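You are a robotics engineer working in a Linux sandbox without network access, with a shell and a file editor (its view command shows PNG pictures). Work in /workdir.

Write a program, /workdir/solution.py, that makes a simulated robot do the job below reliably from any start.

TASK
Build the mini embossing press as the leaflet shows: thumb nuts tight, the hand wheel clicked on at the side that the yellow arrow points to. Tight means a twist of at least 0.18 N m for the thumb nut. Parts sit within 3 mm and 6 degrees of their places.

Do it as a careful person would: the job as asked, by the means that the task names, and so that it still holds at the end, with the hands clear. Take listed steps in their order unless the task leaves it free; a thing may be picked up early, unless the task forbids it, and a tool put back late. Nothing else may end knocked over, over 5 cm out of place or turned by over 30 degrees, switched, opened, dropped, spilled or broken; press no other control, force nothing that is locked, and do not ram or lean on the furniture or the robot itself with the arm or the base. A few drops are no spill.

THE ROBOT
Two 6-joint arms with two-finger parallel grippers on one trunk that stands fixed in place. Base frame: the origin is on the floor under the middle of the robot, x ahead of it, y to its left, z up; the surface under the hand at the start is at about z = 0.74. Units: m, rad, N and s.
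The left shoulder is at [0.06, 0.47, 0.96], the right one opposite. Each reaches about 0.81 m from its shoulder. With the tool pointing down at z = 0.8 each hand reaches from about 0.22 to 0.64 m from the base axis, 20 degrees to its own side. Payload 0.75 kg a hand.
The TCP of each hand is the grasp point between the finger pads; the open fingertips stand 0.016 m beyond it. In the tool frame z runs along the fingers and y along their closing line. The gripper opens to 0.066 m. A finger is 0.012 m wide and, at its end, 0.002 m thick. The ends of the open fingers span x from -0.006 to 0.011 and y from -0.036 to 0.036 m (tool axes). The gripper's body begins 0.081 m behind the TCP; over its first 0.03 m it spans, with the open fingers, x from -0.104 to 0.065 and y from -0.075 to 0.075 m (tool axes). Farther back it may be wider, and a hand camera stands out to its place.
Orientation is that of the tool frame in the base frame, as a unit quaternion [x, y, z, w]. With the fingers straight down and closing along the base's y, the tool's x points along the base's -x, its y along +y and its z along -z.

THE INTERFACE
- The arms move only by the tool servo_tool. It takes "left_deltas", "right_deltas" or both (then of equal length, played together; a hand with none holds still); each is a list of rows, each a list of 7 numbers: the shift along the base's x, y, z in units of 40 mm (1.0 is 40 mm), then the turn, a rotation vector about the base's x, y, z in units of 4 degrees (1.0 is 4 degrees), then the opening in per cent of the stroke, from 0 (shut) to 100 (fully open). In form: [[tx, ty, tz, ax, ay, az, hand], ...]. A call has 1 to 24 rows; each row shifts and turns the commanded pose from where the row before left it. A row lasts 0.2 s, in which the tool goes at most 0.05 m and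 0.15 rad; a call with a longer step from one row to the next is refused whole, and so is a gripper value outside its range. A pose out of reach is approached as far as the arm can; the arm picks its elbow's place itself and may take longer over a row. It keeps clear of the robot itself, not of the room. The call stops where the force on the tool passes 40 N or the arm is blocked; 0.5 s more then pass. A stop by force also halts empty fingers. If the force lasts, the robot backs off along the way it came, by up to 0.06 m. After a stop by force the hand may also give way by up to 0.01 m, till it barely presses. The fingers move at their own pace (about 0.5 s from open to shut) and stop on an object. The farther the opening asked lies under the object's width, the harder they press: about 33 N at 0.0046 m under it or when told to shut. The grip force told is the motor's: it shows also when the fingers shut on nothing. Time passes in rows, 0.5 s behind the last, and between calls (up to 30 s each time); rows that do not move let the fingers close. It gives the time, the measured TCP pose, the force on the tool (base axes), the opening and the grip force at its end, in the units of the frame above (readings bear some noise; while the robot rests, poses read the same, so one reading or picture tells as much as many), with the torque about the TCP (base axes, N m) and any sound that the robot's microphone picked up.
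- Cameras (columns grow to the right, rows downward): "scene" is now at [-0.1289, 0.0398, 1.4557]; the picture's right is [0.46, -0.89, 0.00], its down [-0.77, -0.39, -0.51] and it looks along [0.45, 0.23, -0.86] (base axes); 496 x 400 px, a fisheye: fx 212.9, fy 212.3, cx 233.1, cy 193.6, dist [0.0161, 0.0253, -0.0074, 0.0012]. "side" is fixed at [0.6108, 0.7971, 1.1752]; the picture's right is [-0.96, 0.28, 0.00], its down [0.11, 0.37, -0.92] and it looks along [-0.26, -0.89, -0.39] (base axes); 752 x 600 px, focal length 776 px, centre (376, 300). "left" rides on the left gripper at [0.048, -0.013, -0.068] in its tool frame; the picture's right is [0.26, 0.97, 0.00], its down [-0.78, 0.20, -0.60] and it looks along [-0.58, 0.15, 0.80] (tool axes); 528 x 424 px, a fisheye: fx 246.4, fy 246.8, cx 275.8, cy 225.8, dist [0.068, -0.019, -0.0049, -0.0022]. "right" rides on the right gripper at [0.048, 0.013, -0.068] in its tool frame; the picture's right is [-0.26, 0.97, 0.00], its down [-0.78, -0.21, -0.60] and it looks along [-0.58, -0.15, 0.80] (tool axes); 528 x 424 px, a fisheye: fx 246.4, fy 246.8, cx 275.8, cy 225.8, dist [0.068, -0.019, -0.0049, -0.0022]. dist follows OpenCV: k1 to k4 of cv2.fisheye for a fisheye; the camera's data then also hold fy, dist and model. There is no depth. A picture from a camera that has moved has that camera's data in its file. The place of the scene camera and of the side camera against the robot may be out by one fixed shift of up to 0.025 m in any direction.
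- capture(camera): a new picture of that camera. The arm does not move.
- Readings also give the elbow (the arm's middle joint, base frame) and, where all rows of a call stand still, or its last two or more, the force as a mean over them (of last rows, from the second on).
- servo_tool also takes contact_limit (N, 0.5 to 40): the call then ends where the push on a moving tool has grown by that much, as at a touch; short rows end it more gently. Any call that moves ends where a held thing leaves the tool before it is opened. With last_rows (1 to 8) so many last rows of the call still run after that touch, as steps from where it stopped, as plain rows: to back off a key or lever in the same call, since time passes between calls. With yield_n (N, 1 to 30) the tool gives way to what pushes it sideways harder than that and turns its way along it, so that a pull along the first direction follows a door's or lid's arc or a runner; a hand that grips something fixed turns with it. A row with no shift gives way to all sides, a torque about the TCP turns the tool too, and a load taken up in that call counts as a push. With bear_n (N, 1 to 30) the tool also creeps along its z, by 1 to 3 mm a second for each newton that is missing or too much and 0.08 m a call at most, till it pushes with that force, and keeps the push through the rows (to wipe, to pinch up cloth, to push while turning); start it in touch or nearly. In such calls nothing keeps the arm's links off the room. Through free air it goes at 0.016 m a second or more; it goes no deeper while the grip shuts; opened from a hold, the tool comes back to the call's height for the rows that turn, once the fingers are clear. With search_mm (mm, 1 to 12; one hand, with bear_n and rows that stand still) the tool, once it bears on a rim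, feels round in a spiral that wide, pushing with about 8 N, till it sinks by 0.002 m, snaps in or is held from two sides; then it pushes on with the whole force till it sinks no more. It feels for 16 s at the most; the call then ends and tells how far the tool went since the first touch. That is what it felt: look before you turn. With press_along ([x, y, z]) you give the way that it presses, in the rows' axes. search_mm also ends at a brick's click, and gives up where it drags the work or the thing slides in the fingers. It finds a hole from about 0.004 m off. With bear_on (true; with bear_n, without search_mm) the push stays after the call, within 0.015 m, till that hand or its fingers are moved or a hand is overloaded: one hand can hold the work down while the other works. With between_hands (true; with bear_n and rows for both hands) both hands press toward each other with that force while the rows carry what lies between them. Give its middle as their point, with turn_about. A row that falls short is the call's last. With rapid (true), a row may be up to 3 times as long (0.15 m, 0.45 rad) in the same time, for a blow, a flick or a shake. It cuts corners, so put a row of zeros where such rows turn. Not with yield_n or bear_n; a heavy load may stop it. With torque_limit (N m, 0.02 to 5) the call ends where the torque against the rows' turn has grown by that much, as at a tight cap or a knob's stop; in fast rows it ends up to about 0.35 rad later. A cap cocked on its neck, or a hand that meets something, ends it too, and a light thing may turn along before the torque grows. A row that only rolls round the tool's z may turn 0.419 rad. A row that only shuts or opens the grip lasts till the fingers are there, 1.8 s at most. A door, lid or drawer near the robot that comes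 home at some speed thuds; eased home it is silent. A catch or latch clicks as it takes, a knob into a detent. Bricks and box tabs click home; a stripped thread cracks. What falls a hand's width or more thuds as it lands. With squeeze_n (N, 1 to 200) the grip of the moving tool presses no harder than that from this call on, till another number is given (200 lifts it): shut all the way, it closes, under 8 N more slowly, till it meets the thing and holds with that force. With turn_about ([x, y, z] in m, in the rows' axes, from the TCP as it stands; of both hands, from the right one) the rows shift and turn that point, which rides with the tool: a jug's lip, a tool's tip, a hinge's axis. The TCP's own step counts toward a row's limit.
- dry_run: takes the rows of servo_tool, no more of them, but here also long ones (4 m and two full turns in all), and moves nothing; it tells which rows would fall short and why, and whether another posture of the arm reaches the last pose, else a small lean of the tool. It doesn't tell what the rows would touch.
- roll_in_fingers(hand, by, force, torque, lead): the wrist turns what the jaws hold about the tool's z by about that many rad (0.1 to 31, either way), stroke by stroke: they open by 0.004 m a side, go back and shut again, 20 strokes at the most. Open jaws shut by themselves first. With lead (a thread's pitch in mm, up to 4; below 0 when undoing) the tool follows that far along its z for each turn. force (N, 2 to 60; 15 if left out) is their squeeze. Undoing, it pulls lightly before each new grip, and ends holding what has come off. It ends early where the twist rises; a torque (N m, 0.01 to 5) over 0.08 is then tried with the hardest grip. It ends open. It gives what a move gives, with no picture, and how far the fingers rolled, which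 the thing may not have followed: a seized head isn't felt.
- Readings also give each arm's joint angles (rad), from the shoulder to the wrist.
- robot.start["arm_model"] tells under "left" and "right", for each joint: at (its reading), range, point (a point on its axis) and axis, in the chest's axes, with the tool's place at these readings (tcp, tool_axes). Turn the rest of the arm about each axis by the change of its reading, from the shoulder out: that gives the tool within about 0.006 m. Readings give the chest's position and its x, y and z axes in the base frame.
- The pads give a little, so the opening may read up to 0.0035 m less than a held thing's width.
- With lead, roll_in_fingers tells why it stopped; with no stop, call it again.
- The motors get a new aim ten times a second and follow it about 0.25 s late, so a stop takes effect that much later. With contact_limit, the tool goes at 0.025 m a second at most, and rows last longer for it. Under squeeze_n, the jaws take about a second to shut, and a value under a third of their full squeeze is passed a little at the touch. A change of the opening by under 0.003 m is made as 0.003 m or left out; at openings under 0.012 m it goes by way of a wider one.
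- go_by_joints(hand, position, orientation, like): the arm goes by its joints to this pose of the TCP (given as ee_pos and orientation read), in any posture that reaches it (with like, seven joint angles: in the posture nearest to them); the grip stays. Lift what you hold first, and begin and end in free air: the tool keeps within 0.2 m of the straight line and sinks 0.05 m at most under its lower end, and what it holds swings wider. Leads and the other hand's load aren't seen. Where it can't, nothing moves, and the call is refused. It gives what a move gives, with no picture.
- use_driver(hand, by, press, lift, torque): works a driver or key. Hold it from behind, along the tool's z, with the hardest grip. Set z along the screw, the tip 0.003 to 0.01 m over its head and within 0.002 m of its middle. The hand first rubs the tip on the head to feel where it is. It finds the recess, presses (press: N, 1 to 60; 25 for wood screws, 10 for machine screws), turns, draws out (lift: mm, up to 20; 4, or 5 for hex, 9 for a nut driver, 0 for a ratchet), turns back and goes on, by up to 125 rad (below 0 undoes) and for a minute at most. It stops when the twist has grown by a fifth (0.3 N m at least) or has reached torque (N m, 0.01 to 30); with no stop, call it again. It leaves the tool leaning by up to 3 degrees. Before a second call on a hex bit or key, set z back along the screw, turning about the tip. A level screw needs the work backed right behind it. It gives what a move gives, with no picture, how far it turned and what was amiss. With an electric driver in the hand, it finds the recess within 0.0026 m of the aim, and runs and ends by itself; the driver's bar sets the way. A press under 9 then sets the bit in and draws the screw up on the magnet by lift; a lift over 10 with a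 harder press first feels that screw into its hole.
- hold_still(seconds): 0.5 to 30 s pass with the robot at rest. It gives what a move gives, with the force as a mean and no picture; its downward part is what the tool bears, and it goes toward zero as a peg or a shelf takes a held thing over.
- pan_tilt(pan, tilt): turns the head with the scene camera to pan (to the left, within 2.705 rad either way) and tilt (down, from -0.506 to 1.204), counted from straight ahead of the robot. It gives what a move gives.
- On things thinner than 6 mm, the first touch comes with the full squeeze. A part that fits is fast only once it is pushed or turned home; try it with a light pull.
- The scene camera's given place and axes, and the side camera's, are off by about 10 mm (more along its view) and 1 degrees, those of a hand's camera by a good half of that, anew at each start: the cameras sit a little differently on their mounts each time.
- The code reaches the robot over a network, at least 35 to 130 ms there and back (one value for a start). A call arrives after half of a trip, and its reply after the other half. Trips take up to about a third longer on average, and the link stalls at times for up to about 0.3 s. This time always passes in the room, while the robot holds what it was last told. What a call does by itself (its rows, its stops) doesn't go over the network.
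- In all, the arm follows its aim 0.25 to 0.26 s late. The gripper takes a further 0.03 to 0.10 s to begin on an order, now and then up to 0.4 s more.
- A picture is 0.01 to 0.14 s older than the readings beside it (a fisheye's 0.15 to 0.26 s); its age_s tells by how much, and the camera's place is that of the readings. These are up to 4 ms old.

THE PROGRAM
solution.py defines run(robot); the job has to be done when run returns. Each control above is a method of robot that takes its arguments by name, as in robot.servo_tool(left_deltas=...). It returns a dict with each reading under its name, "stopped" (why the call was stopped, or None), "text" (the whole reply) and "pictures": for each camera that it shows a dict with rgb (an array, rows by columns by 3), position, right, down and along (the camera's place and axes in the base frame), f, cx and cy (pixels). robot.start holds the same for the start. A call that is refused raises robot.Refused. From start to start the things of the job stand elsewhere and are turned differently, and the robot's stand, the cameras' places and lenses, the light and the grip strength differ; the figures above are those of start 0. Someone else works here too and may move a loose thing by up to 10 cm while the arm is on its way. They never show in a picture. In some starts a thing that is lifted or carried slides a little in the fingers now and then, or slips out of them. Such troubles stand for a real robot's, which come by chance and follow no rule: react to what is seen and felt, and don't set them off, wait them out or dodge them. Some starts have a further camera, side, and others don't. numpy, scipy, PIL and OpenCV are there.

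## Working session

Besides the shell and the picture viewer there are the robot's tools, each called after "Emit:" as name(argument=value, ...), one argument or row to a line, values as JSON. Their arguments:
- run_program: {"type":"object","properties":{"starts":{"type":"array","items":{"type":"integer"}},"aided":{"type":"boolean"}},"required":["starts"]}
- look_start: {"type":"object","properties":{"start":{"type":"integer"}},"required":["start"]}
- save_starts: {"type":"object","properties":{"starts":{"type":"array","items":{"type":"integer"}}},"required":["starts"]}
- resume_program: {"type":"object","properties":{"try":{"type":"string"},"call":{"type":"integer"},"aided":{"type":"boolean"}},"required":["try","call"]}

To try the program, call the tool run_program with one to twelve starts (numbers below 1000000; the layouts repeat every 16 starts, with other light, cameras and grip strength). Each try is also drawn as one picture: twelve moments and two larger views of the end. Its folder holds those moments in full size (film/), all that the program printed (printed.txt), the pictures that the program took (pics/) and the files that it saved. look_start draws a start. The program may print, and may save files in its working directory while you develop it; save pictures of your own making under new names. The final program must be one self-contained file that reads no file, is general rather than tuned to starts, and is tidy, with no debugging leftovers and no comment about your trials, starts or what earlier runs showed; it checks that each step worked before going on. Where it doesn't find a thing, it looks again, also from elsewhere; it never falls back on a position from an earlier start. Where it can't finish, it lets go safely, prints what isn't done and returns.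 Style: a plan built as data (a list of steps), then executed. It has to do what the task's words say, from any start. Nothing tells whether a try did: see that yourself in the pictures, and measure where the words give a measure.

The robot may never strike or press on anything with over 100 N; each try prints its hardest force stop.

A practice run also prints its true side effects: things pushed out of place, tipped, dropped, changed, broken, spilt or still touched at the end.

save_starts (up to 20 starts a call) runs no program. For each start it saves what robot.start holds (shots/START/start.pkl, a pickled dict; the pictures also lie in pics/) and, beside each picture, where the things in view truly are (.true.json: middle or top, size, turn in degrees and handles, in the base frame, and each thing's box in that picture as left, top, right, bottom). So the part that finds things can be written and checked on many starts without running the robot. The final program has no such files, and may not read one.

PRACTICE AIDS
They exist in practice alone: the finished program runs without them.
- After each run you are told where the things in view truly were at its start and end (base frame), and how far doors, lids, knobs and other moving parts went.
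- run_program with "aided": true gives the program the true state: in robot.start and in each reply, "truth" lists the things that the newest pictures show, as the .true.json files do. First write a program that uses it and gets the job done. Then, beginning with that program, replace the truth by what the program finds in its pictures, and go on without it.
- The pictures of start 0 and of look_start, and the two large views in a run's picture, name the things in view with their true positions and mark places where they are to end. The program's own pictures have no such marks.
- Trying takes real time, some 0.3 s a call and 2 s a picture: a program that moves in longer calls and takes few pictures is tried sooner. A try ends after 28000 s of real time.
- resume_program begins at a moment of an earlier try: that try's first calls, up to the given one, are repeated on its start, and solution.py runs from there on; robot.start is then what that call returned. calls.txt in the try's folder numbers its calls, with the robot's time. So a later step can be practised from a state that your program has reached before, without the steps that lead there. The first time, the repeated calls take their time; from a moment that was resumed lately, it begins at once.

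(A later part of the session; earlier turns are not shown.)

```bash
cd /workdir; cat src/d_arm.py src/e_hand.py src/f_search.py
```

```text
# ---------------------------------------------------------------- one arm's geometry

TOOL_AT_ZERO = np.array([[0.0, 0, 1], [0, 1, 0], [-1, 0, 0]])
DOWN = np.diag([-1.0, 1, -1])
ERROR_SIGMAS = np.r_[[0.01, 0.01, 0.01, 0.06, 0.06, 0.02], [0.025, 0.025, 0.012], [0.005, 0.005, 0.08],
                     [0.008] * 3, [0.008] * 3]


def about(axis, a):
    """Rotation matrices about a coordinate axis, for an angle or an array of them."""
    a = np.asarray(a, float)
    R = np.zeros(a.shape + (3, 3))
    i, j = (axis + 1) % 3, (axis + 2) % 3
    R[..., axis, axis] = 1
    R[..., i, i] = R[..., j, j] = np.cos(a)
    R[..., j, i] = np.sin(a)
    R[..., i, j] = -np.sin(a)
    return R


def told_pose(reply, hand):
    return pose(reply[hand + "_ee_pos"], Rotation.from_quat(reply[hand + "_orientation"]).as_matrix())


class Arm:
    """Six joints: waist, shoulder, elbow, and a wrist that rolls, pitches and rolls.

    `chain` and `joints` convert between joint angles and the pose that the robot tells.
    `tool` and `solve` do the same for the true pose in the world, using `error`: the joints'
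    offsets, a shift and turn of the arm's foot, and a shift and turn of the camera on its mount.
    These are learnt from the pictures of the survey."""

    size = len(ERROR_SIGMAS)
    info = np.diag(1 / ERROR_SIGMAS ** 2)

    def __init__(self, start, hand):
        model = start["arm_model"][hand]
        used = [i for i, (low, high) in enumerate(model["range"]) if high > low]
        points = np.array(model["point"])[used]
        self.limits = np.array(model["range"])[used]
        self.sense = np.sign(model["axis"][used[0]][2])
        self.shoulder = points[1] + start["chest position"]
        upper = points[2] - points[1]
        self.upper, self.fore = np.linalg.norm(upper), np.linalg.norm(points[4] - points[2])
        self.hand = np.linalg.norm(model["tcp"] - points[4])
        heading = about(2, self.sense * model["at"][used[0]]) @ X
        self.crook = np.arctan2(upper @ heading, upper[2]) - model["at"][used[1]]
        self.side = 1 if hand == "left" else -1
        self.mount = pose(np.array([47.52, -12.56 * self.side, -67.82]) * MM,
                          about(2, (90 - 14.81 * self.side) * DEG) @ about(0, -36.63 * DEG))
        self.error = np.zeros(self.size)
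        self.grey = USUAL_GREY

    def chain(self, q, places=False):
        waist = about(2, self.sense * q[0])
        fore = waist @ about(1, q[1] + q[2] - np.pi / 2)
        rolled = fore @ about(0, self.sense * q[3])
        R = rolled @ about(1, q[4]) @ about(0, self.sense * q[5]) @ TOOL_AT_ZERO
        elbow = self.shoulder + waist @ about(1, q[1] + self.crook) @ Z * self.upper
        wrist = elbow + fore[:, 0] * self.fore
        T = pose(wrist + R[:, 2] * self.hand, R)
        if not places:
            return T
        axes = np.array([Z * self.sense, waist[:, 1], waist[:, 1], fore[:, 0] * self.sense,
                         rolled[:, 1], R[:, 2] * self.sense])
        return T, np.array([self.shoulder, self.shoulder, elbow, wrist, wrist, wrist]), axes

    def jacobian(self, q):
        T, places, axes = self.chain(q, True)
        return np.vstack([cross(axes, T[:3, 3] - places).T, axes.T])

    def joints(self, T):
        """Joint angles for one told pose or many, elbow up and wrist pitched down; NaN out of reach."""
        R = T[..., :3, :3]
        wrist = T[..., :3, 3] - R[..., 2] * self.hand - self.shoulder
        heading = np.arctan2(wrist[..., 1], wrist[..., 0])
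        span = np.linalg.norm(wrist, axis=-1)
        with np.errstate(invalid="ignore"):
            lift = np.arccos((span ** 2 + self.upper ** 2 - self.fore ** 2) / (2 * span * self.upper))
            bend = np.arccos((span ** 2 - self.upper ** 2 - self.fore ** 2) / (2 * self.upper * self.fore))
        lean = np.arccos(wrist[..., 2] / span) - lift
        fore = about(2, heading) @ about(1, lean + bend - np.pi / 2)
        W = np.swapaxes(fore, -1, -2) @ R @ TOOL_AT_ZERO.T
        return np.stack([self.sense * heading, lean - self.crook, bend + self.crook,
                         self.sense * np.arctan2(W[..., 1, 0], -W[..., 2, 0]),
                         np.arccos(np.clip(W[..., 0, 0], -1, 1)),
                         self.sense * np.arctan2(W[..., 0, 1], W[..., 0, 2])], -1)

    def foot(self, error):
        R = rot(error[9:12])
        return pose(self.shoulder + error[6:9] - R @ self.shoulder, R)

    def tool(self, q, error=None):
        error = self.error if error is None else error
        return self.foot(error) @ self.chain(q + error[:6])

    def solve(self, T):
        return self.joints(inv(self.foot(self.error)) @ T) - self.error[:6]

    def eye(self, error=None):
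        """The camera's pose in the tool's frame."""
        return nudged(self.mount, (self.error if error is None else error)[12:])

    def camera(self, q, error=None):
        return self.tool(q, error) @ self.eye(error)

    def comfort(self, q):
        """How far (rad) the joints are from their stops, a straight elbow and a straight wrist."""
        room = np.minimum(q - self.limits[:, 0], self.limits[:, 1] - q).min(-1)
        room = np.minimum(room, np.minimum(q[..., 2] - self.crook - 0.35, q[..., 4] - 0.2))
        return np.nan_to_num(np.minimum(room, 1.75 - np.abs(q[..., 3])), nan=-1)

    def sway(self, q):
        """How the camera's pose changes with `error`."""
        foot = self.foot(self.error)
        _, places, axes = self.chain(q + self.error[:6], True)
        places, axes, at = apply(foot, places), axes @ foot[:3, :3].T, self.camera(q)[:3, 3]
        J = np.zeros((6, self.size))
        J[:, :6] = np.vstack([cross(axes, at - places).T, axes.T])
        J[:, 6:12] = np.eye(6)
        J[:3, 9:12] = cross(np.eye(3), at - places[0]).T
        J[:3, 12:15] = J[3:, 15:] = self.tool(q)[:3, :3]
        return J

    def tie(self):
        return self.error, [(self, np.eye(self.size))]

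    def move(self, step):
        self.error = self.error + step
# ---------------------------------------------------------------- driving one arm

DEAD_BAND = np.array([2.0, 14.0, 5.5, 2.5, 3.5, 2.5]) * 1e-3
RECOIL = np.array([10.0, 6, 9, 21, 9, 19]) * 1e-3
STIFFNESS = np.array([45.0, 265, 227, 10, 37, 10])
SAG = 0.045
OPEN = 66 * MM
ROW_SHIFT, ROW_TURN = 0.048, 0.145
MIRROR = np.diag([1.0, -1, 1, 1])


def eased(rows):
    """Shares of a way at the end of each row, for a move that would take that many rows at full speed."""
    speeds = np.r_[0.5, np.ones(int(rows)), 0.6, 0.25]
    return np.cumsum(speeds) / speeds.sum()


class Bulk:
    """Several bodies taken as one, to tell clearances."""

    def __init__(self, bodies):
        self.solids = Solids.joined([body.solids() for body in bodies])
        self.points = np.concatenate([body.hull() for body in bodies])
        self.girth = np.concatenate([body.shape.girth for body in bodies])

    def clearance(self, other, T, limit):
        """The gap between this bulk and another placed at T, at most limit."""
        return min(self.solids.distance(apply(T, other.points), other.girth, limit),
                   other.solids.distance(apply(inv(T), self.points), self.girth, limit))


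class Hand(Arm):
    """An arm with its gripper, and what has been asked of them.

    `q` is where the joints are and `want` where they should be. The motors are sent to `aim`,
    which leads `want` by the sag and by `slack`, the part of the friction's dead band taken up."""

    def __init__(self, start, name):
        super().__init__(start, name)
        self.name = name
        self.bias, self.snaps = np.zeros(6), 0
        self.read(start)
        self.want = self.q
        self.slack = np.zeros(6)
        self.aim = self.q - self.sag(self.q)
        self.opening = OPEN
        self.load = None
        self.grasp = self.meant = self.hop = self.way_out = self.clear_at = None

    def read(self, reply):
        self.told = told_pose(reply, self.name)
        self.q = self.joints(nudged(self.told, self.bias))
        self.gap = reply[self.name + "_finger_gap"]
        self.twist = np.array(reply[self.name + "_moment"])

    def reread(self, q):
        """Take over the posture that comes with a picture, and learn from it the bias of the other readings."""
        self.snaps += 1
        self.bias += (between(self.told, self.chain(q)) - self.bias) / min(self.snaps, 12)
        self.want, self.q = self.want + q - self.q, q
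        self.carry()

    @property
    def T(self):
        return self.tool(self.q)

    def carry(self):
        if self.load:
            self.load.put(self.T @ self.grasp)

    def loosen_load(self, shift, turn):
        """Let a fit slide and turn the load between the pads, but hardly out of their plane."""
        slip = self.grasp @ inv(self.meant)
        load, T = self.load, self.T
        load.prior = T @ pose(slip[:3, 3] * [1, 0, 1], about(1, rotvec(slip[:3, :3])[1])) @ self.meant
        at_pads = np.eye(6)
        at_pads[:3, 3:] = cross(np.eye(3), T[:3, 3] - load.T[:3, 3]).T
        at_pads = np.kron(np.eye(2), T[:3, :3].T) @ at_pads
        load.info = at_pads.T @ sigmas([shift, 0.4 * MM, shift], [0.4 * DEG, turn, 0.4 * DEG]) @ at_pads

    def gripper(self, T, gap):
        """The two fingers and the palm, with the tool at T."""
        out = pose(Y * gap / 2)
        return [Body("finger", T @ out), Body("finger", T @ MIRROR @ out),
                Body("palm", T if self.side > 0 else T @ MIRROR)]

    @functools.lru_cache(None)
    def bulk(self, gap):
        return Bulk(self.gripper(np.eye(4), gap))

    def forearm(self, q):
        """The forearm's pose."""
        _, places, axes = self.chain(q + self.error[:6], True)
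        along = axes[3] * self.sense
        return self.foot(self.error) @ pose(places[3], np.c_[along, axes[1], cross(along, axes[1])])

    def bodies(self):
        return self.gripper(self.T, self.gap) + [Body("forearm", self.forearm(self.q))]

    def sag(self, q):
        reach = np.linalg.norm((self.chain(q)[:3, 3] - self.shoulder)[:2])
        return np.array([0, SAG * reach, 0, 0, 0, 0])

    def rows_to(self, aim, pace=1):
        """Rows that take the command to these joint angles."""
        step = between(self.chain(self.aim), self.chain(aim))
        self.aim = aim
        count = int(max(np.linalg.norm(step[:3]) / ROW_SHIFT, np.linalg.norm(step[3:]) / ROW_TURN) / pace) + 1
        row = np.r_[step[:3] / 0.04, step[3:] / (4 * DEG)] / count
        return [row.tolist() + [float(100 * np.clip(self.opening / OPEN, 0, 1))]] * count

    def rows(self, path, pace=1):
        """Rows that lead the joints along the path, crossing the dead band where a joint turns back."""
        rows = []
        for q in path:
            step = q - self.want
            slack = np.where(np.abs(step) > 2e-4, np.sign(step) * DEAD_BAND, self.slack)
            rows += self.rows_to(self.aim + step + slack - self.slack - self.sag(q) + self.sag(self.want), pace)
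            self.want, self.slack = q, slack
        return rows

    def easing(self):
        """Rows that take all strain off the joints without moving them."""
        aim = self.aim + self.q - self.want - self.slack
        self.want, self.slack = self.q, np.zeros(6)
        start = self.aim
        return [row for share in eased(np.abs(aim - start).max() / 0.03) for row in self.rows_to(start + (aim - start) * share)]

    def forget_aim(self):
        """After a stop the robot commands the pose that it has."""
        self.want, self.slack, self.aim = self.q, self.sag(self.q), self.q

    def give(self, q, force, torque=(0, 0, 0)):
        """How far the joints must be asked beyond q for the tool to push and twist that hard."""
        return self.jacobian(q).T @ np.r_[force, torque] / STIFFNESS

    def trim(self, miss, lever, tolerance):
        """The joint step that best makes up for a small miss of the point at `lever` from the TCP.
        A joint that would have to turn back is used only if that is worth its uncertain dead band."""
        J = self.jacobian(self.q + self.error[:6])
        J[:3] += cross(J[3:].T, lever).T
        J, miss = J / tolerance[:, None], miss / tolerance
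        best, least = np.zeros(6), miss @ miss
        for used in itertools.product((0, 1), repeat=5):
            K = J * np.r_[1, used]
            step = np.linalg.solve(K.T @ K + np.eye(6) / 0.03 ** 2, K.T @ miss)
            doubt = (0.15 * np.abs(np.sign(step) * DEAD_BAND - self.slack) + 3e-4) * (step != 0)
            cost = ((J @ step - miss) ** 2).sum() + ((J * doubt) ** 2).sum()
            if cost < least:
                best, least = step, cost
        return best

    def ramp(self, start, end):
        """A short, slow path from one posture to another."""
        return [start + (end - start) * share for share in eased(np.abs(end - start).max() / 0.02)]

    def swing(self, start, end, shift=0.034, turn=0.12):
        """A path from one posture to another, straight in joint space and gentle at its ends."""
        marks = [self.chain(start + (end - start) * t) for t in np.linspace(0, 1, 7)]
        moves = np.array([apart(a, b) for a, b in zip(marks, marks[1:])])
        return [start + (end - start) * t for t in eased((moves / [shift, turn]).max() * 6)]

    def line(self, start, end, shift=0.008, turn=0.06):
        """A path of the true tool from one pose to another, straight in space."""
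        step = between(start, end)
        rows = max(np.linalg.norm(step[:3]) / shift, np.linalg.norm(step[3:]) / turn)
        return list(self.solve(np.array([nudged(start, step * t) for t in eased(rows)])))

    def swoop(self, start, end):
        """A path by way of one pose to another. Every joint is drawn back at the first,
        so that friction holds them all alike at the second."""
        first, last = self.solve(start), self.solve(end)
        recoil = np.sign(last - first + 5e-4) * RECOIL
        return self.line(self.tool(self.want), start, 12 * MM) \
            + [first - recoil * share for share in (1, 1, 0.6, 0.25)] + self.line(start, end, 3 * MM)

    def leaning(self, x, y, z, heading, tilt):
        """Poses whose camera looks along `heading` and whose fingers lean away from the shoulder."""
        x, y, z, heading, tilt = np.broadcast_arrays(x, y, z, heading, tilt)
        out = np.arctan2(y - self.shoulder[1], x - self.shoulder[0])
        T = np.tile(np.eye(4), x.shape + (1, 1))
        T[..., :3, :3] = about(2, out) @ about(1, -tilt) @ about(2, heading - out) @ DOWN
        T[..., :3, 3] = np.stack([x, y, z], -1)
        return T
# ---------------------------------------------------------------- finding things in pictures

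UPRIGHT = np.eye(3)
ON_SIDE, ON_END, UPSIDE_DOWN = about(0, np.pi / 2), about(1, np.pi / 2), about(0, np.pi)
# For each kind: the ways it may lie, each with the turns (degrees) to try about the vertical.
HALF_TURN, FULL_TURN = range(0, 180, 30), range(0, 360, 30)
POSTURES = dict(
    base=[(UPRIGHT, range(0, 180, 20))],
    board=[(UPRIGHT, range(0, 180, 6))],
    leaflet=[(about(1, 29 * DEG), range(-30, 31, 10))],
    frame=[(UPRIGHT, HALF_TURN), (ON_SIDE, FULL_TURN), (ON_END, FULL_TURN)],
    bridge=[(UPRIGHT, HALF_TURN), (about(1, 0.3), FULL_TURN), (about(1, 0.6), FULL_TURN), (about(0, 0.25), FULL_TURN)],
    bed=[(UPRIGHT, range(0, 180, 22)), (ON_SIDE, HALF_TURN), (ON_END, HALF_TURN)],
    wheel=[(UPRIGHT, FULL_TURN), (ON_SIDE, [0]), (ON_SIDE.T, [0])],
    nut=[(UPRIGHT, [0]), (ON_SIDE, FULL_TURN)],
    block=[(UPRIGHT, HALF_TURN), (ON_SIDE, HALF_TURN), (ON_END, HALF_TURN)],
    rubber=[(UPRIGHT, range(0, 180, 20))],
    steel=[(UPRIGHT, range(0, 360, 20))],
)
CELL = 4 * MM
SEEN, SURE, CLEARLY_SEEN = 0.45, 0.55, 0.72
# Things that look much the same when turned about, and how they are then turned.
NEAR_TWINS = dict(base=pose(R=about(2, np.pi)), steel=pose(R=about(2, np.pi)),
                  wheel=pose(-36 * MM * Y, about(2, np.pi)), nut=pose(4.3 * MM * Z, UPSIDE_DOWN))


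def ground(low, high, z):
    """A level lattice of points."""
    axes = np.arange(low[0], high[0], CELL), np.arange(low[1], high[1], CELL), [z]
    return np.stack(np.meshgrid(*axes, indexing="ij"), -1)[:, :, 0]


def lying(kind, R, place, level=BOARD_TOP):
    """The pose of a part that lies at a level with this rotation, its middle over this place."""
    shape = SHAPES[kind]
    lowest = (shape.hull @ R[2] - shape.girth).min()
    level = TABLE_TOP if kind in ("board", "leaflet") else level
    return pose(np.r_[(place - R @ shape.middle)[:2], level - lowest], R)


def agreement(views, lattice, colour, known):
    """How well the views agree that each point has this colour."""
    points = lattice.reshape(-1, 3)
    votes, voters = np.full(len(points), 0.05 * np.log(0.1)), np.full(len(points), 0.05)
    for view in views:
        weight = view.sees(points, known) / (1 + (np.linalg.norm(points - view.T[:3, 3], axis=1) / 0.35) ** 2)
        votes += weight * np.log(0.1 + 0.9 * view.chance(view.project(points), COLOURS.index(colour)))
        voters += weight
    return np.exp(votes / voters).reshape(lattice.shape[:2])


def guesses_at(kind, views, low, high, known, count, level=BOARD_TOP):
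    """The poses in which a part would best fill the space that has its colour, and no more than that."""
    shape = SHAPES[kind]
    rotations = [about(2, turn * DEG) @ R for R, turns in POSTURES[kind] for turn in turns]
    standing = Body(kind, lying(kind, rotations[0], Z, level))
    top = standing.T[2, 3] if kind == "base" else standing.hull()[:, 2].max()
    lattices = [ground(low, high, level + share * (top - level)) for share in (0.2, 0.5, 0.8)]
    slices = [agreement(views, lattice, shape.colour, known) for lattice in lattices]
    half = (int(shape.reach / CELL) + 3) * CELL
    scores = []
    for R in rotations:
        solids = shape.convex.moved(lying(kind, R, np.zeros(3), level), 1.5 * MM if kind != "leaflet" else CELL)
        cuts = [solids.contain(ground([-half] * 2, [half + CELL / 2] * 2, lattice[0, 0, 2])) for lattice in lattices]
        cores = np.array(cuts, float)
        rims = np.array([cv2.dilate(core, np.ones((7, 7))) for core in cores]) - cores
        kernels = cores / cores.sum() - 0.7 * rims / rims.sum()
        scores.append(sum(cv2.filter2D(cut, -1, kernel) for cut, kernel in zip(slices, kernels)))
    scores, guesses = np.array(scores), []
    info = np.diag(1 / np.array([0.02, 0.02, 0.008, 0.2, 0.2, 0.5]) ** 2)
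    while len(guesses) < count and scores.max() > 0.05:
        k, i, j = np.unravel_index(scores.argmax(), scores.shape)
        guesses.append(Body(kind, lying(kind, rotations[k], lattices[0][i, j], level), info))
        near = np.linalg.norm(lattices[0] - lattices[0][i, j], axis=-1) < 0.6 * shape.reach
        scores[:, near] *= 0.9
        scores[k, near] = 0
    return guesses


def clearest(views, body, known, count):
    """The views that show most of a body."""
    def shown(view):
        return view.sees(body.hull()[::5], known).sum() / np.linalg.norm(view.T[:3, 3] - body.middle()) ** 2
    return [view for view in sorted(views, key=shown, reverse=True)[:count] if shown(view) > 0]


def confirm(body, views, known):
    """Fit a guess to the pictures, and tell how well it matches them."""
    views = clearest(views, body, known, 4)
    wide = np.clip(body.shape.reach / MM / 4, 6, 20)
    for reaches in ((wide, wide * 0.7, 4), (wide * 0.7, 4, 3, 2)):
        quality = match(fit(views, [body] + body.riders, [body], reaches, known + body.riders)) if views else 0
        if quality < SURE / 2:
            break
    return quality


def right_way_round(body, views, known):
    if body.kind not in NEAR_TWINS:
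        return body
    twin = Body(body.kind, body.T @ NEAR_TWINS[body.kind])
    rivals = body.loosen(5 * MM, 0.1), twin.loosen(5 * MM, 0.1)
    views = clearest(views, body, known, 8)
    return max(rivals, key=lambda rival: match(fit(views, [rival], [rival], (4, 3, 2), known)))


def find(kind, count, views, low, high, known, level=BOARD_TOP):
    """Up to `count` things of a kind within an area, besides those known."""
    found = []
    while len(found) < count:
        guesses = guesses_at(kind, views, low, high, known + found, 14, level)
        tried = [(confirm(guess, views, known + found), guess) for guess in guesses]
        quality, body = max(tried, key=lambda pair: pair[0], default=(0, None))
        if body and kind == "nut":
            standing = Body(kind, lying(kind, UPRIGHT, body.middle(), level), body.info)
            quality, body = max((quality, body), (confirm(standing, views, known + found), standing),
                                key=lambda pair: pair[0])
        if quality < SURE:
            break
        found.append(right_way_round(body, views, known + found))
    return found
```

```bash
cd /workdir; cat src/g_cell.py src/h_survey.py
```

```text
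# ---------------------------------------------------------------- moving and looking

class Trouble(Exception):
    """Something did not go as it should."""


ROOM = 18 * MM
LIFTS = [np.array([0, shoulder, elbow, 0, pitch, 0]) for shoulder, elbow, pitch in
         ((0, 0, 0), (-0.15, 0, 0.15), (-0.4, 0.3, 0.1), (-0.3, 0, 0.3), (-0.7, 0.5, 0.2))]


class Lookouts:
    """The poses, well above everything on the table, from which one hand may take a picture."""

    def __init__(self, hand, view):
        self.hand, self.view = hand, view
        self.tools = hand.leaning(*np.meshgrid(
            np.arange(0.25, 0.63, 0.04), hand.side * np.arange(-0.14, 0.57, 0.04), (0.925, 0.975),
            np.arange(0, 360, 30) * DEG, np.array([0, 15, 30, 42]) * DEG)).reshape(-1, 4, 4)
        self.update(np.inf)

    def update(self, farthest):
        """Keep those that the arm reaches as now calibrated, and map the part of the picture between the fingers."""
        hand, view = self.hand, self.view
        q = hand.solve(self.tools)
        usable = (hand.comfort(q) > 0.1) & (self.tools[:, 0, 3] < farthest)
        self.q, self.cameras = q[usable], self.tools[usable] @ hand.eye()
        rows, columns = np.nonzero(view.valid)
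        ends = apply(hand.eye(), view.rays(np.c_[columns, rows]))
        fingers = Solids.joined([finger.solids(4 * MM) for finger in hand.gripper(np.eye(4), OPEN)[:2]])
        free = np.zeros(view.valid.shape, np.uint8)
        free[rows, columns] = fingers.hit(hand.eye()[:3, 3], ends) > 1
        self.margin = cv2.distanceTransform(free, cv2.DIST_L2, 5) / view.focal[0]

    def sight(self, points):
        """For each lookout and point: how far off it is, and by what angle it is clear of fingers and frame."""
        local = (points - self.cameras[:, None, :3, 3]) @ self.cameras[:, :3, :3]
        return np.linalg.norm(local, axis=-1), self.margin[self.view.cell(self.view.pixels(local))]

    def ranked(self, body, hiders, bonus=1):
        """The numbers of good lookouts for a body, best first."""
        distance, margin = (v[:, 0] for v in self.sight(body.middle()[None]))
        merit = np.clip(margin / (0.1 + body.shape.reach / distance), 0, 1) * bonus / distance
        shortlist, points = np.argsort(-merit)[:800:4], body.hull()[::4]
        shown = [(hiders.hit(self.cameras[k, :3, 3], points) > 1).mean() for k in shortlist]
        return shortlist[np.argsort(-merit[shortlist] * shown)]

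    def varied(self, centre, radius, farthest, count, taken):
        """Postures that all show a ball, as unlike each other and those already taken as can be."""
        distance, margin = (v[:, 0] for v in self.sight(centre[None]))
        spare = np.minimum(margin - radius / distance, 2 * (farthest - distance))
        q = self.q[spare >= min(0, np.sort(spare)[-8 * count])]
        scale, chosen = np.array([2, 1.5, 1.5, 1.5, 1.5, 0.6]), []
        for _ in range(count):
            others = np.array(taken + chosen or [q.mean(0)])
            chosen.append(q[np.linalg.norm((q[:, None] - others) * scale, axis=2).min(1).argmax()])
        return chosen


class Cell:
    """The robot, and what it knows of the things before it."""

    def __init__(self, robot):
        self.robot = robot
        self.hands = [Hand(robot.start, name) for name in HANDS]
        self.lookouts = {hand: Lookouts(hand, View(robot.start["pictures"][hand.name])) for hand in self.hands}
        self.furniture = Body("furniture", np.eye(4))
        self.things = []
        self.heard = ""

    def other(self, hand):
        return self.hands[hand is self.hands[0]]

    def command(self, tool, **arguments):
        reply = getattr(self.robot, tool)(**arguments)
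        self.heard += reply.get("heard") or ""
        for hand in self.hands:
            hand.read(reply)
            hand.carry()
        return reply

    def play(self, rows, still=1, **options):
        """Send each hand its rows. Returns the last reply; a stop raises Trouble."""
        count = max(map(len, rows.values())) + still
        rows = {hand.name + "_deltas": own + [[0] * 6 + own[-1][6:]] * (count - len(own))
                for hand, own in rows.items()}
        for first in range(0, count, 24):
            reply = self.command("servo_tool", **{name: own[first:first + 24] for name, own in rows.items()}, **options)
            if reply["stopped"]:
                for hand in self.hands:
                    if hand.name + "_deltas" in rows:
                        hand.forget_aim()
                raise Trouble(reply["stopped"])
        return reply

    def lead(self, hand, path, still=1):
        """Lead an arm along a path of joint angles."""
        if not np.isfinite(path).all():
            raise Trouble("out of reach")
        return self.play({hand: hand.rows(path)}, still)

    def follow(self, hand, path, still=1):
        """The same for a free arm, which has no strain in it wherever it ends."""
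        self.lead(hand, path, still)
        hand.want = hand.q

    def slide(self, hand, T, speed=0.012):
        self.follow(hand, hand.line(hand.T, T, speed))

    def set_fingers(self, hand, opening, squeeze=200):
        hand.opening = opening
        self.play({hand: hand.rows_to(hand.aim)}, squeeze_n=squeeze)

    def obstacles(self, hand=None, but=()):
        """Everything that stands about, with the other arm if a hand is given."""
        arm = self.other(hand).bodies() if hand else []
        return Bulk([body for body in [self.furniture] + self.things + arm if body not in but])

    def route(self, hand, goal):
        """A path to a posture that keeps clear of everything, or None."""
        load = [Body(hand.load.kind, hand.grasp)] if hand.load else []
        world = self.obstacles(hand, [hand.load])
        gripper, forearm = Bulk(hand.gripper(np.eye(4), max(hand.gap, hand.opening)) + load), \
            Bulk([Body("forearm", np.eye(4))])

        def room(q):
            return min(world.clearance(gripper, hand.tool(q), ROOM), world.clearance(forearm, hand.forearm(q), ROOM))

        ends = [(hand.tool(q)[:3, 3], room(q)) for q in (hand.q, goal)]

        def clear(q):
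            place = hand.tool(q)[:3, 3]
            wanted = min(ROOM, *(gap - 2 * MM + 0.15 * np.linalg.norm((place - end)[:2]) for end, gap in ends))
            return room(q) >= wanted and (hand.comfort(q) > min(0, hand.comfort(hand.q)) - 0.1)

        @functools.lru_cache(None)
        def passable(a, b):
            return all(clear(q) for q in hand.swing(np.array(a), np.array(b), 0.015, 0.1))

        def exits(q):
            T = hand.tool(q)
            firsts = [q] + [hand.solve(U) for U in (shifted(T, 0.05 * Z), shifted(T, 0.09 * Z), backed(T, 0.06))]
            return [[q, first, first + up] for first in firsts if np.isfinite(first).all() for up in LIFTS]

        def length(marks):
            legs = np.linalg.norm(np.diff(marks, axis=0), axis=1)
            return legs.sum() + 0.1 * np.count_nonzero(legs)

        for marks in sorted((out + back[::-1] for out in exits(hand.q) for back in exits(goal)), key=length):
            legs = [(a, b) for a, b in zip(marks, marks[1:]) if (a != b).any()]
            if all(passable(tuple(a), tuple(b)) for a, b in sorted(legs, key=lambda leg: length(leg))):
                return [q for a, b in legs for q in hand.swing(a, b)] or [goal]
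        return None

    def travel(self, hand, goal):
        """Go to a posture, after sending the other arm home if it is in the way."""
        if not np.isfinite(goal).all():
            raise Trouble("out of reach")
        arm = Bulk(hand.gripper(hand.tool(goal), OPEN) + [Body("forearm", hand.forearm(goal))])
        crowded = arm.clearance(Bulk(self.other(hand).bodies()), np.eye(4), 2 * ROOM) < 2 * ROOM
        path = None if crowded else self.route(hand, goal)
        if path is None:
            self.park(self.other(hand))
            path = self.route(hand, goal)
        if path is None:
            raise Trouble("no clear way for the " + hand.name + " arm")
        self.follow(hand, path, 2)

    def park(self, hand):
        home = hand.solve(hand.leaning(0.33, 0.38 * hand.side, 1.0, -0.4 * hand.side, 0))
        if np.abs(hand.q - home).max() > 0.1:
            path = self.route(hand, home)
            if path is None:
                raise Trouble("no clear way home for the " + hand.name + " arm")
            self.follow(hand, path, 0)

    def snap(self, hand):
        view = View(self.robot.capture(camera=hand.name)["pictures"][hand.name], hand)
        hand.reread(view.q)
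        view.gap, view.beside = hand.gap, [body.solids() for body in self.other(hand).bodies()[:3]]
        self.mask_fingers(view, 1 * MM)
        return view

    def mask_fingers(self, view, margin):
        view.hiders = view.beside + [finger.solids(margin)
                                     for finger in view.arm.gripper(view.arm.tool(view.q), view.gap)[:2]]

    def tour(self, hand, postures):
        """Take a picture in each of these postures, nearest first."""
        views, postures = [], list(postures)
        while postures:
            goal = postures.pop(int(np.abs(np.array(postures) - hand.q).max(1).argmin()))
            try:
                self.travel(hand, goal)
            except Trouble:
                continue
            views.append(self.snap(hand))
        return views

    def inspect(self, body):
        """A picture of a body from each hand that can get near enough."""
        hiders = self.obstacles(but=[body] + body.riders).solids
        views = []
        for hand, lookouts in self.lookouts.items():
            best = lookouts.ranked(body, hiders)[0]
            if np.linalg.norm(lookouts.cameras[best, :3, 3] - body.middle()) < 0.4:
                hand.opening = OPEN
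                views += self.tour(hand, [lookouts.q[best]])
        return views
# ---------------------------------------------------------------- the first survey

KIT = dict(leaflet=1, frame=2, bed=2, bridge=1, wheel=1, nut=4, block=2, rubber=1, steel=1)
TABLE_LOW, TABLE_HIGH = np.array([0.2, -0.62]), np.array([0.72, 0.62])
LEVEL = np.diag(1 / np.array([0.05, 0.05, 1e-5, 1e-5, 1e-5, 0.2]) ** 2)


def levelled(T, z):
    return pose([*T[:2, 3], z], about(2, np.arctan2(T[1, 0], T[0, 0])))


class Survey(Cell):
    """Finds the things on the table, and with them how the arms and their cameras truly stand."""

    def glimpse_base(self):
        """Where the head camera roughly sees the base."""
        for pan in (0, 0.35, -0.35):
            self.command("pan_tilt", pan=pan, tilt=0.9)
            view = View(self.robot.capture(camera="scene")["pictures"]["scene"])
            for guess in guesses_at("base", [view], TABLE_LOW, TABLE_HIGH, [], 1):
                return guess.T[:3, 3]
        raise Trouble("the base is not in sight")

    def balance(self, views, place):
        """Take each camera's colours against the grey of the board round the base."""
        points = ground(place - 0.17, place + 0.17, BOARD_TOP).reshape(-1, 3)
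        for hand in self.hands:
            own = [view for view in views if view.arm is hand]
            rgb = np.concatenate([view.smooth[view.cell(view.project(points[view.sees(points)]))] for view in own])
            hand.grey = np.median(rgb[(np.abs(tones(rgb, USUAL_GREY)) < [0.25, 0.15, 0.6]).all(1)], 0)
            for view in own:
                view.sort_colours(hand.grey)

    def adjust(self, views, bodies, reaches):
        """Fit arms, views and bodies together. The first body stays level at its height."""
        for reach in reaches:
            for body in bodies:
                body.loosen(10 * MM, 0.2)
            bodies[0].info = LEVEL
            sightings = fit(views, bodies, self.hands + views + bodies, [reach], self.things)
            for view in views:
                self.mask_fingers(view, 1 * MM)
        return sightings

    def calibrate(self, place):
        """Look at the base from many sides until both arms' errors are known. Returns the pictures."""
        views, sights = [], {}
        for _ in range(3):
            for hand in self.hands:
                if sum(view.arm is hand for view in sights) < 4:
                    self.park(self.other(hand))
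                    taken = [view.q for view in views if view.arm is hand]
                    views += self.tour(hand, self.lookouts[hand].varied(place + 0.02 * Z, 0.12, 0.33, 7, taken))
            self.balance(views, place)
            for view in views:
                self.mask_fingers(view, 5 * MM)
                for seen in find("base", 1, [view], place - 0.17, place + 0.17, []) if view not in sights else []:
                    sights[view] = seen.T
        if any(sum(view.arm is hand for view in sights) < 2 for hand in self.hands):
            raise Trouble("a hand camera does not find the base")
        poses = list(sights.values())
        base = Body("base", levelled(min(poses, key=lambda T: sum(apart(T, U)[0] for U in poses)), BOARD_TOP + 16 * MM))
        self.things = [base]
        for view, T in sights.items():
            T = min(T, T @ pose(R=about(2, np.pi)), key=lambda U: apart(U, base.T)[1])
            view.T = base.T @ inv(T) @ view.T
        for shift, turn in ((20 * MM, 5 * DEG), (3 * MM, 1 * DEG), (0.2 * MM, 0.05 * DEG)):
            for view in sights:
                view.info = sigmas(shift, turn)
            self.adjust(list(sights), [base], [4])
        for view in views:
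            view.T = view.arm.camera(view.q)
        self.adjust(views, [base], [8, 5, 3, 2])
        self.things = [right_way_round(base, views, [])]
        return views

    def cover(self, low, high, views, wanted):
        """More pictures, until every spot of an area has been in about that many from near by."""
        points = ground(low, high, BOARD_TOP + 0.02)[::10, ::10].reshape(-1, 3)

        def worth(distance):
            return np.clip((0.42 - distance) / 0.14, 0, 1)

        lack = np.full(len(points), float(wanted))
        for view in views:
            lack -= view.sees(points) * worth(np.linalg.norm(points - view.T[:3, 3], axis=1))
        offers, chosen = {}, {hand: [] for hand in self.hands}
        for hand, lookouts in self.lookouts.items():
            distance, margin = lookouts.sight(points)
            offers[hand] = worth(distance) * (margin > 0.08)
        for _ in range(14):
            gains = {hand: offer @ np.maximum(lack, 0) ** 2 for hand, offer in offers.items()}
            hand = max(gains, key=lambda hand: gains[hand].max())
            if gains[hand].max() < 0.05 * len(points):
                break
            best, cameras = gains[hand].argmax(), self.lookouts[hand].cameras[:, :3, 3]
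            chosen[hand].append(self.lookouts[hand].q[best])
            lack = lack - offers[hand][best]
            offers[hand][np.linalg.norm(cameras - cameras[best], axis=1) < 0.07] = 0
        return [view for hand, postures in chosen.items() for view in self.tour(hand, postures)]

    def known(self, kind):
        return [thing for thing in self.things if thing.kind == kind]

    def loose(self, *kinds):
        return [thing for thing in self.things
                if thing.kind in (kinds or KIT) and thing.kind != "leaflet" and not thing.carrier]

    def besides(self, *bodies):
        """The things that may hide others."""
        return [thing for thing in self.things if thing.kind != "board" and thing not in bodies]

    def lacking(self):
        return {kind: count - len(self.known(kind)) for kind, count in KIT.items() if len(self.known(kind)) < count}

    def find_lacking(self, views, low, high, level=BOARD_TOP):
        for kind, count in self.lacking().items():
            beyond = 0.3 * X[:2] * (kind == "leaflet")
            self.things += find(kind, count, views, low + beyond, high + beyond, self.besides(), level)

    def find_board(self, views):
        for board in find("board", 1, views, self.low - 0.05, self.high + 0.05, self.things):
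            board.T = levelled(board.T, BOARD_TOP)
            board.T = board.T @ pose(R=about(2, np.pi * (board.T[0, 0] < 0)))
            self.things.insert(0, board)
            self.adjust(views, self.things, [6, 4, 2])
            self.things.append(Body("cradles", board.T))
            self.things[-1].ride(board)

    def survey(self, step):
        """Calibrate the arms and find all the parts."""
        for hand in self.hands:
            self.park(hand)
        place = self.glimpse_base()
        for lookouts in self.lookouts.values():
            lookouts.update(place[0] + 0.07)
        views = self.calibrate(place)
        self.base = self.things[0]
        place = self.base.T[:3, 3]
        for lookouts in self.lookouts.values():
            lookouts.update(place[0] + 0.07)
        self.low, self.high = place[:2] - [0.24, 0.43], place[:2] + [0.19, 0.43]
        for wanted in (2.5, 4, 5.5):
            views += self.cover(self.low, self.high, views, wanted)
            if not self.known("board"):
                self.find_board(views)
            self.find_lacking(views, self.low, self.high)
            self.adjust(views, [thing for thing in self.things if not thing.carrier], [4, 3, 2, 2])
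            if self.known("board") and not self.lacking():
                break
        if not self.known("board"):
            raise Trouble("the board is not in sight")
        for lookouts in self.lookouts.values():
            lookouts.update(place[0] + 0.1)

    def find_press(self, views):
        """Find the press again, with all that it carries, wherever it has got to."""
        base, others = self.base, self.besides(self.base, *self.base.riders)
        before = base.T
        guesses = [levelled(guess.T @ pose(R=about(2, turn)), before[2, 3]) for turn in (0, np.pi)
                   for guess in guesses_at("base", views, before[:2, 3] - 0.2, before[:2, 3] + 0.2, others, 12)]
        best, least = before, 0
        for T in [before] + [T for T in guesses if apart(T, before)[1] < 1.2]:
            base.put(T)
            quality = confirm(base.loosen(20 * MM, [0.02, 0.02, 0.3]), views, others)
            if quality > least:
                best, least = base.T, quality
            if quality > CLEARLY_SEEN:
                break
        base.put(best if least > SEEN else before)

    def take_stock(self, seats=()):
        """Look over the table again, and find afresh whatever is no longer where it was.
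        A part that has gone may also have fallen into one of these seats, or on the press."""
        views = self.cover(self.low, self.high, [], 3)
        self.find_press(views)
        for part in self.loose():
            if confirm(part.loosen(4 * MM, 0.15), views, self.besides(part)) < SURE:
                self.things.remove(part)
        note("  lacking", self.lacking())
        for wanted in (4.5, 6, 7.5):
            for kind, place in seats:
                part = Body(kind, self.base.T @ place).loosen(3 * MM, 0.05)
                if kind in self.lacking() and confirm(part, views, self.besides()) > SURE:
                    self.things.append(part)
            self.find_lacking(views, self.low - 0.06, self.high + 0.06)
            for height in (0, 36 * MM, 90 * MM):
                place = self.base.T[:3, 3]
                self.find_lacking(views, place[:2] - 0.11, place[:2] + 0.11, place[2] + height)
            note("  lacking", self.lacking(), len(views))
            if set(self.lacking()) <= {"leaflet"}:
                break
            views += self.cover(self.low - 0.04, self.high + 0.04, views, wanted)
```

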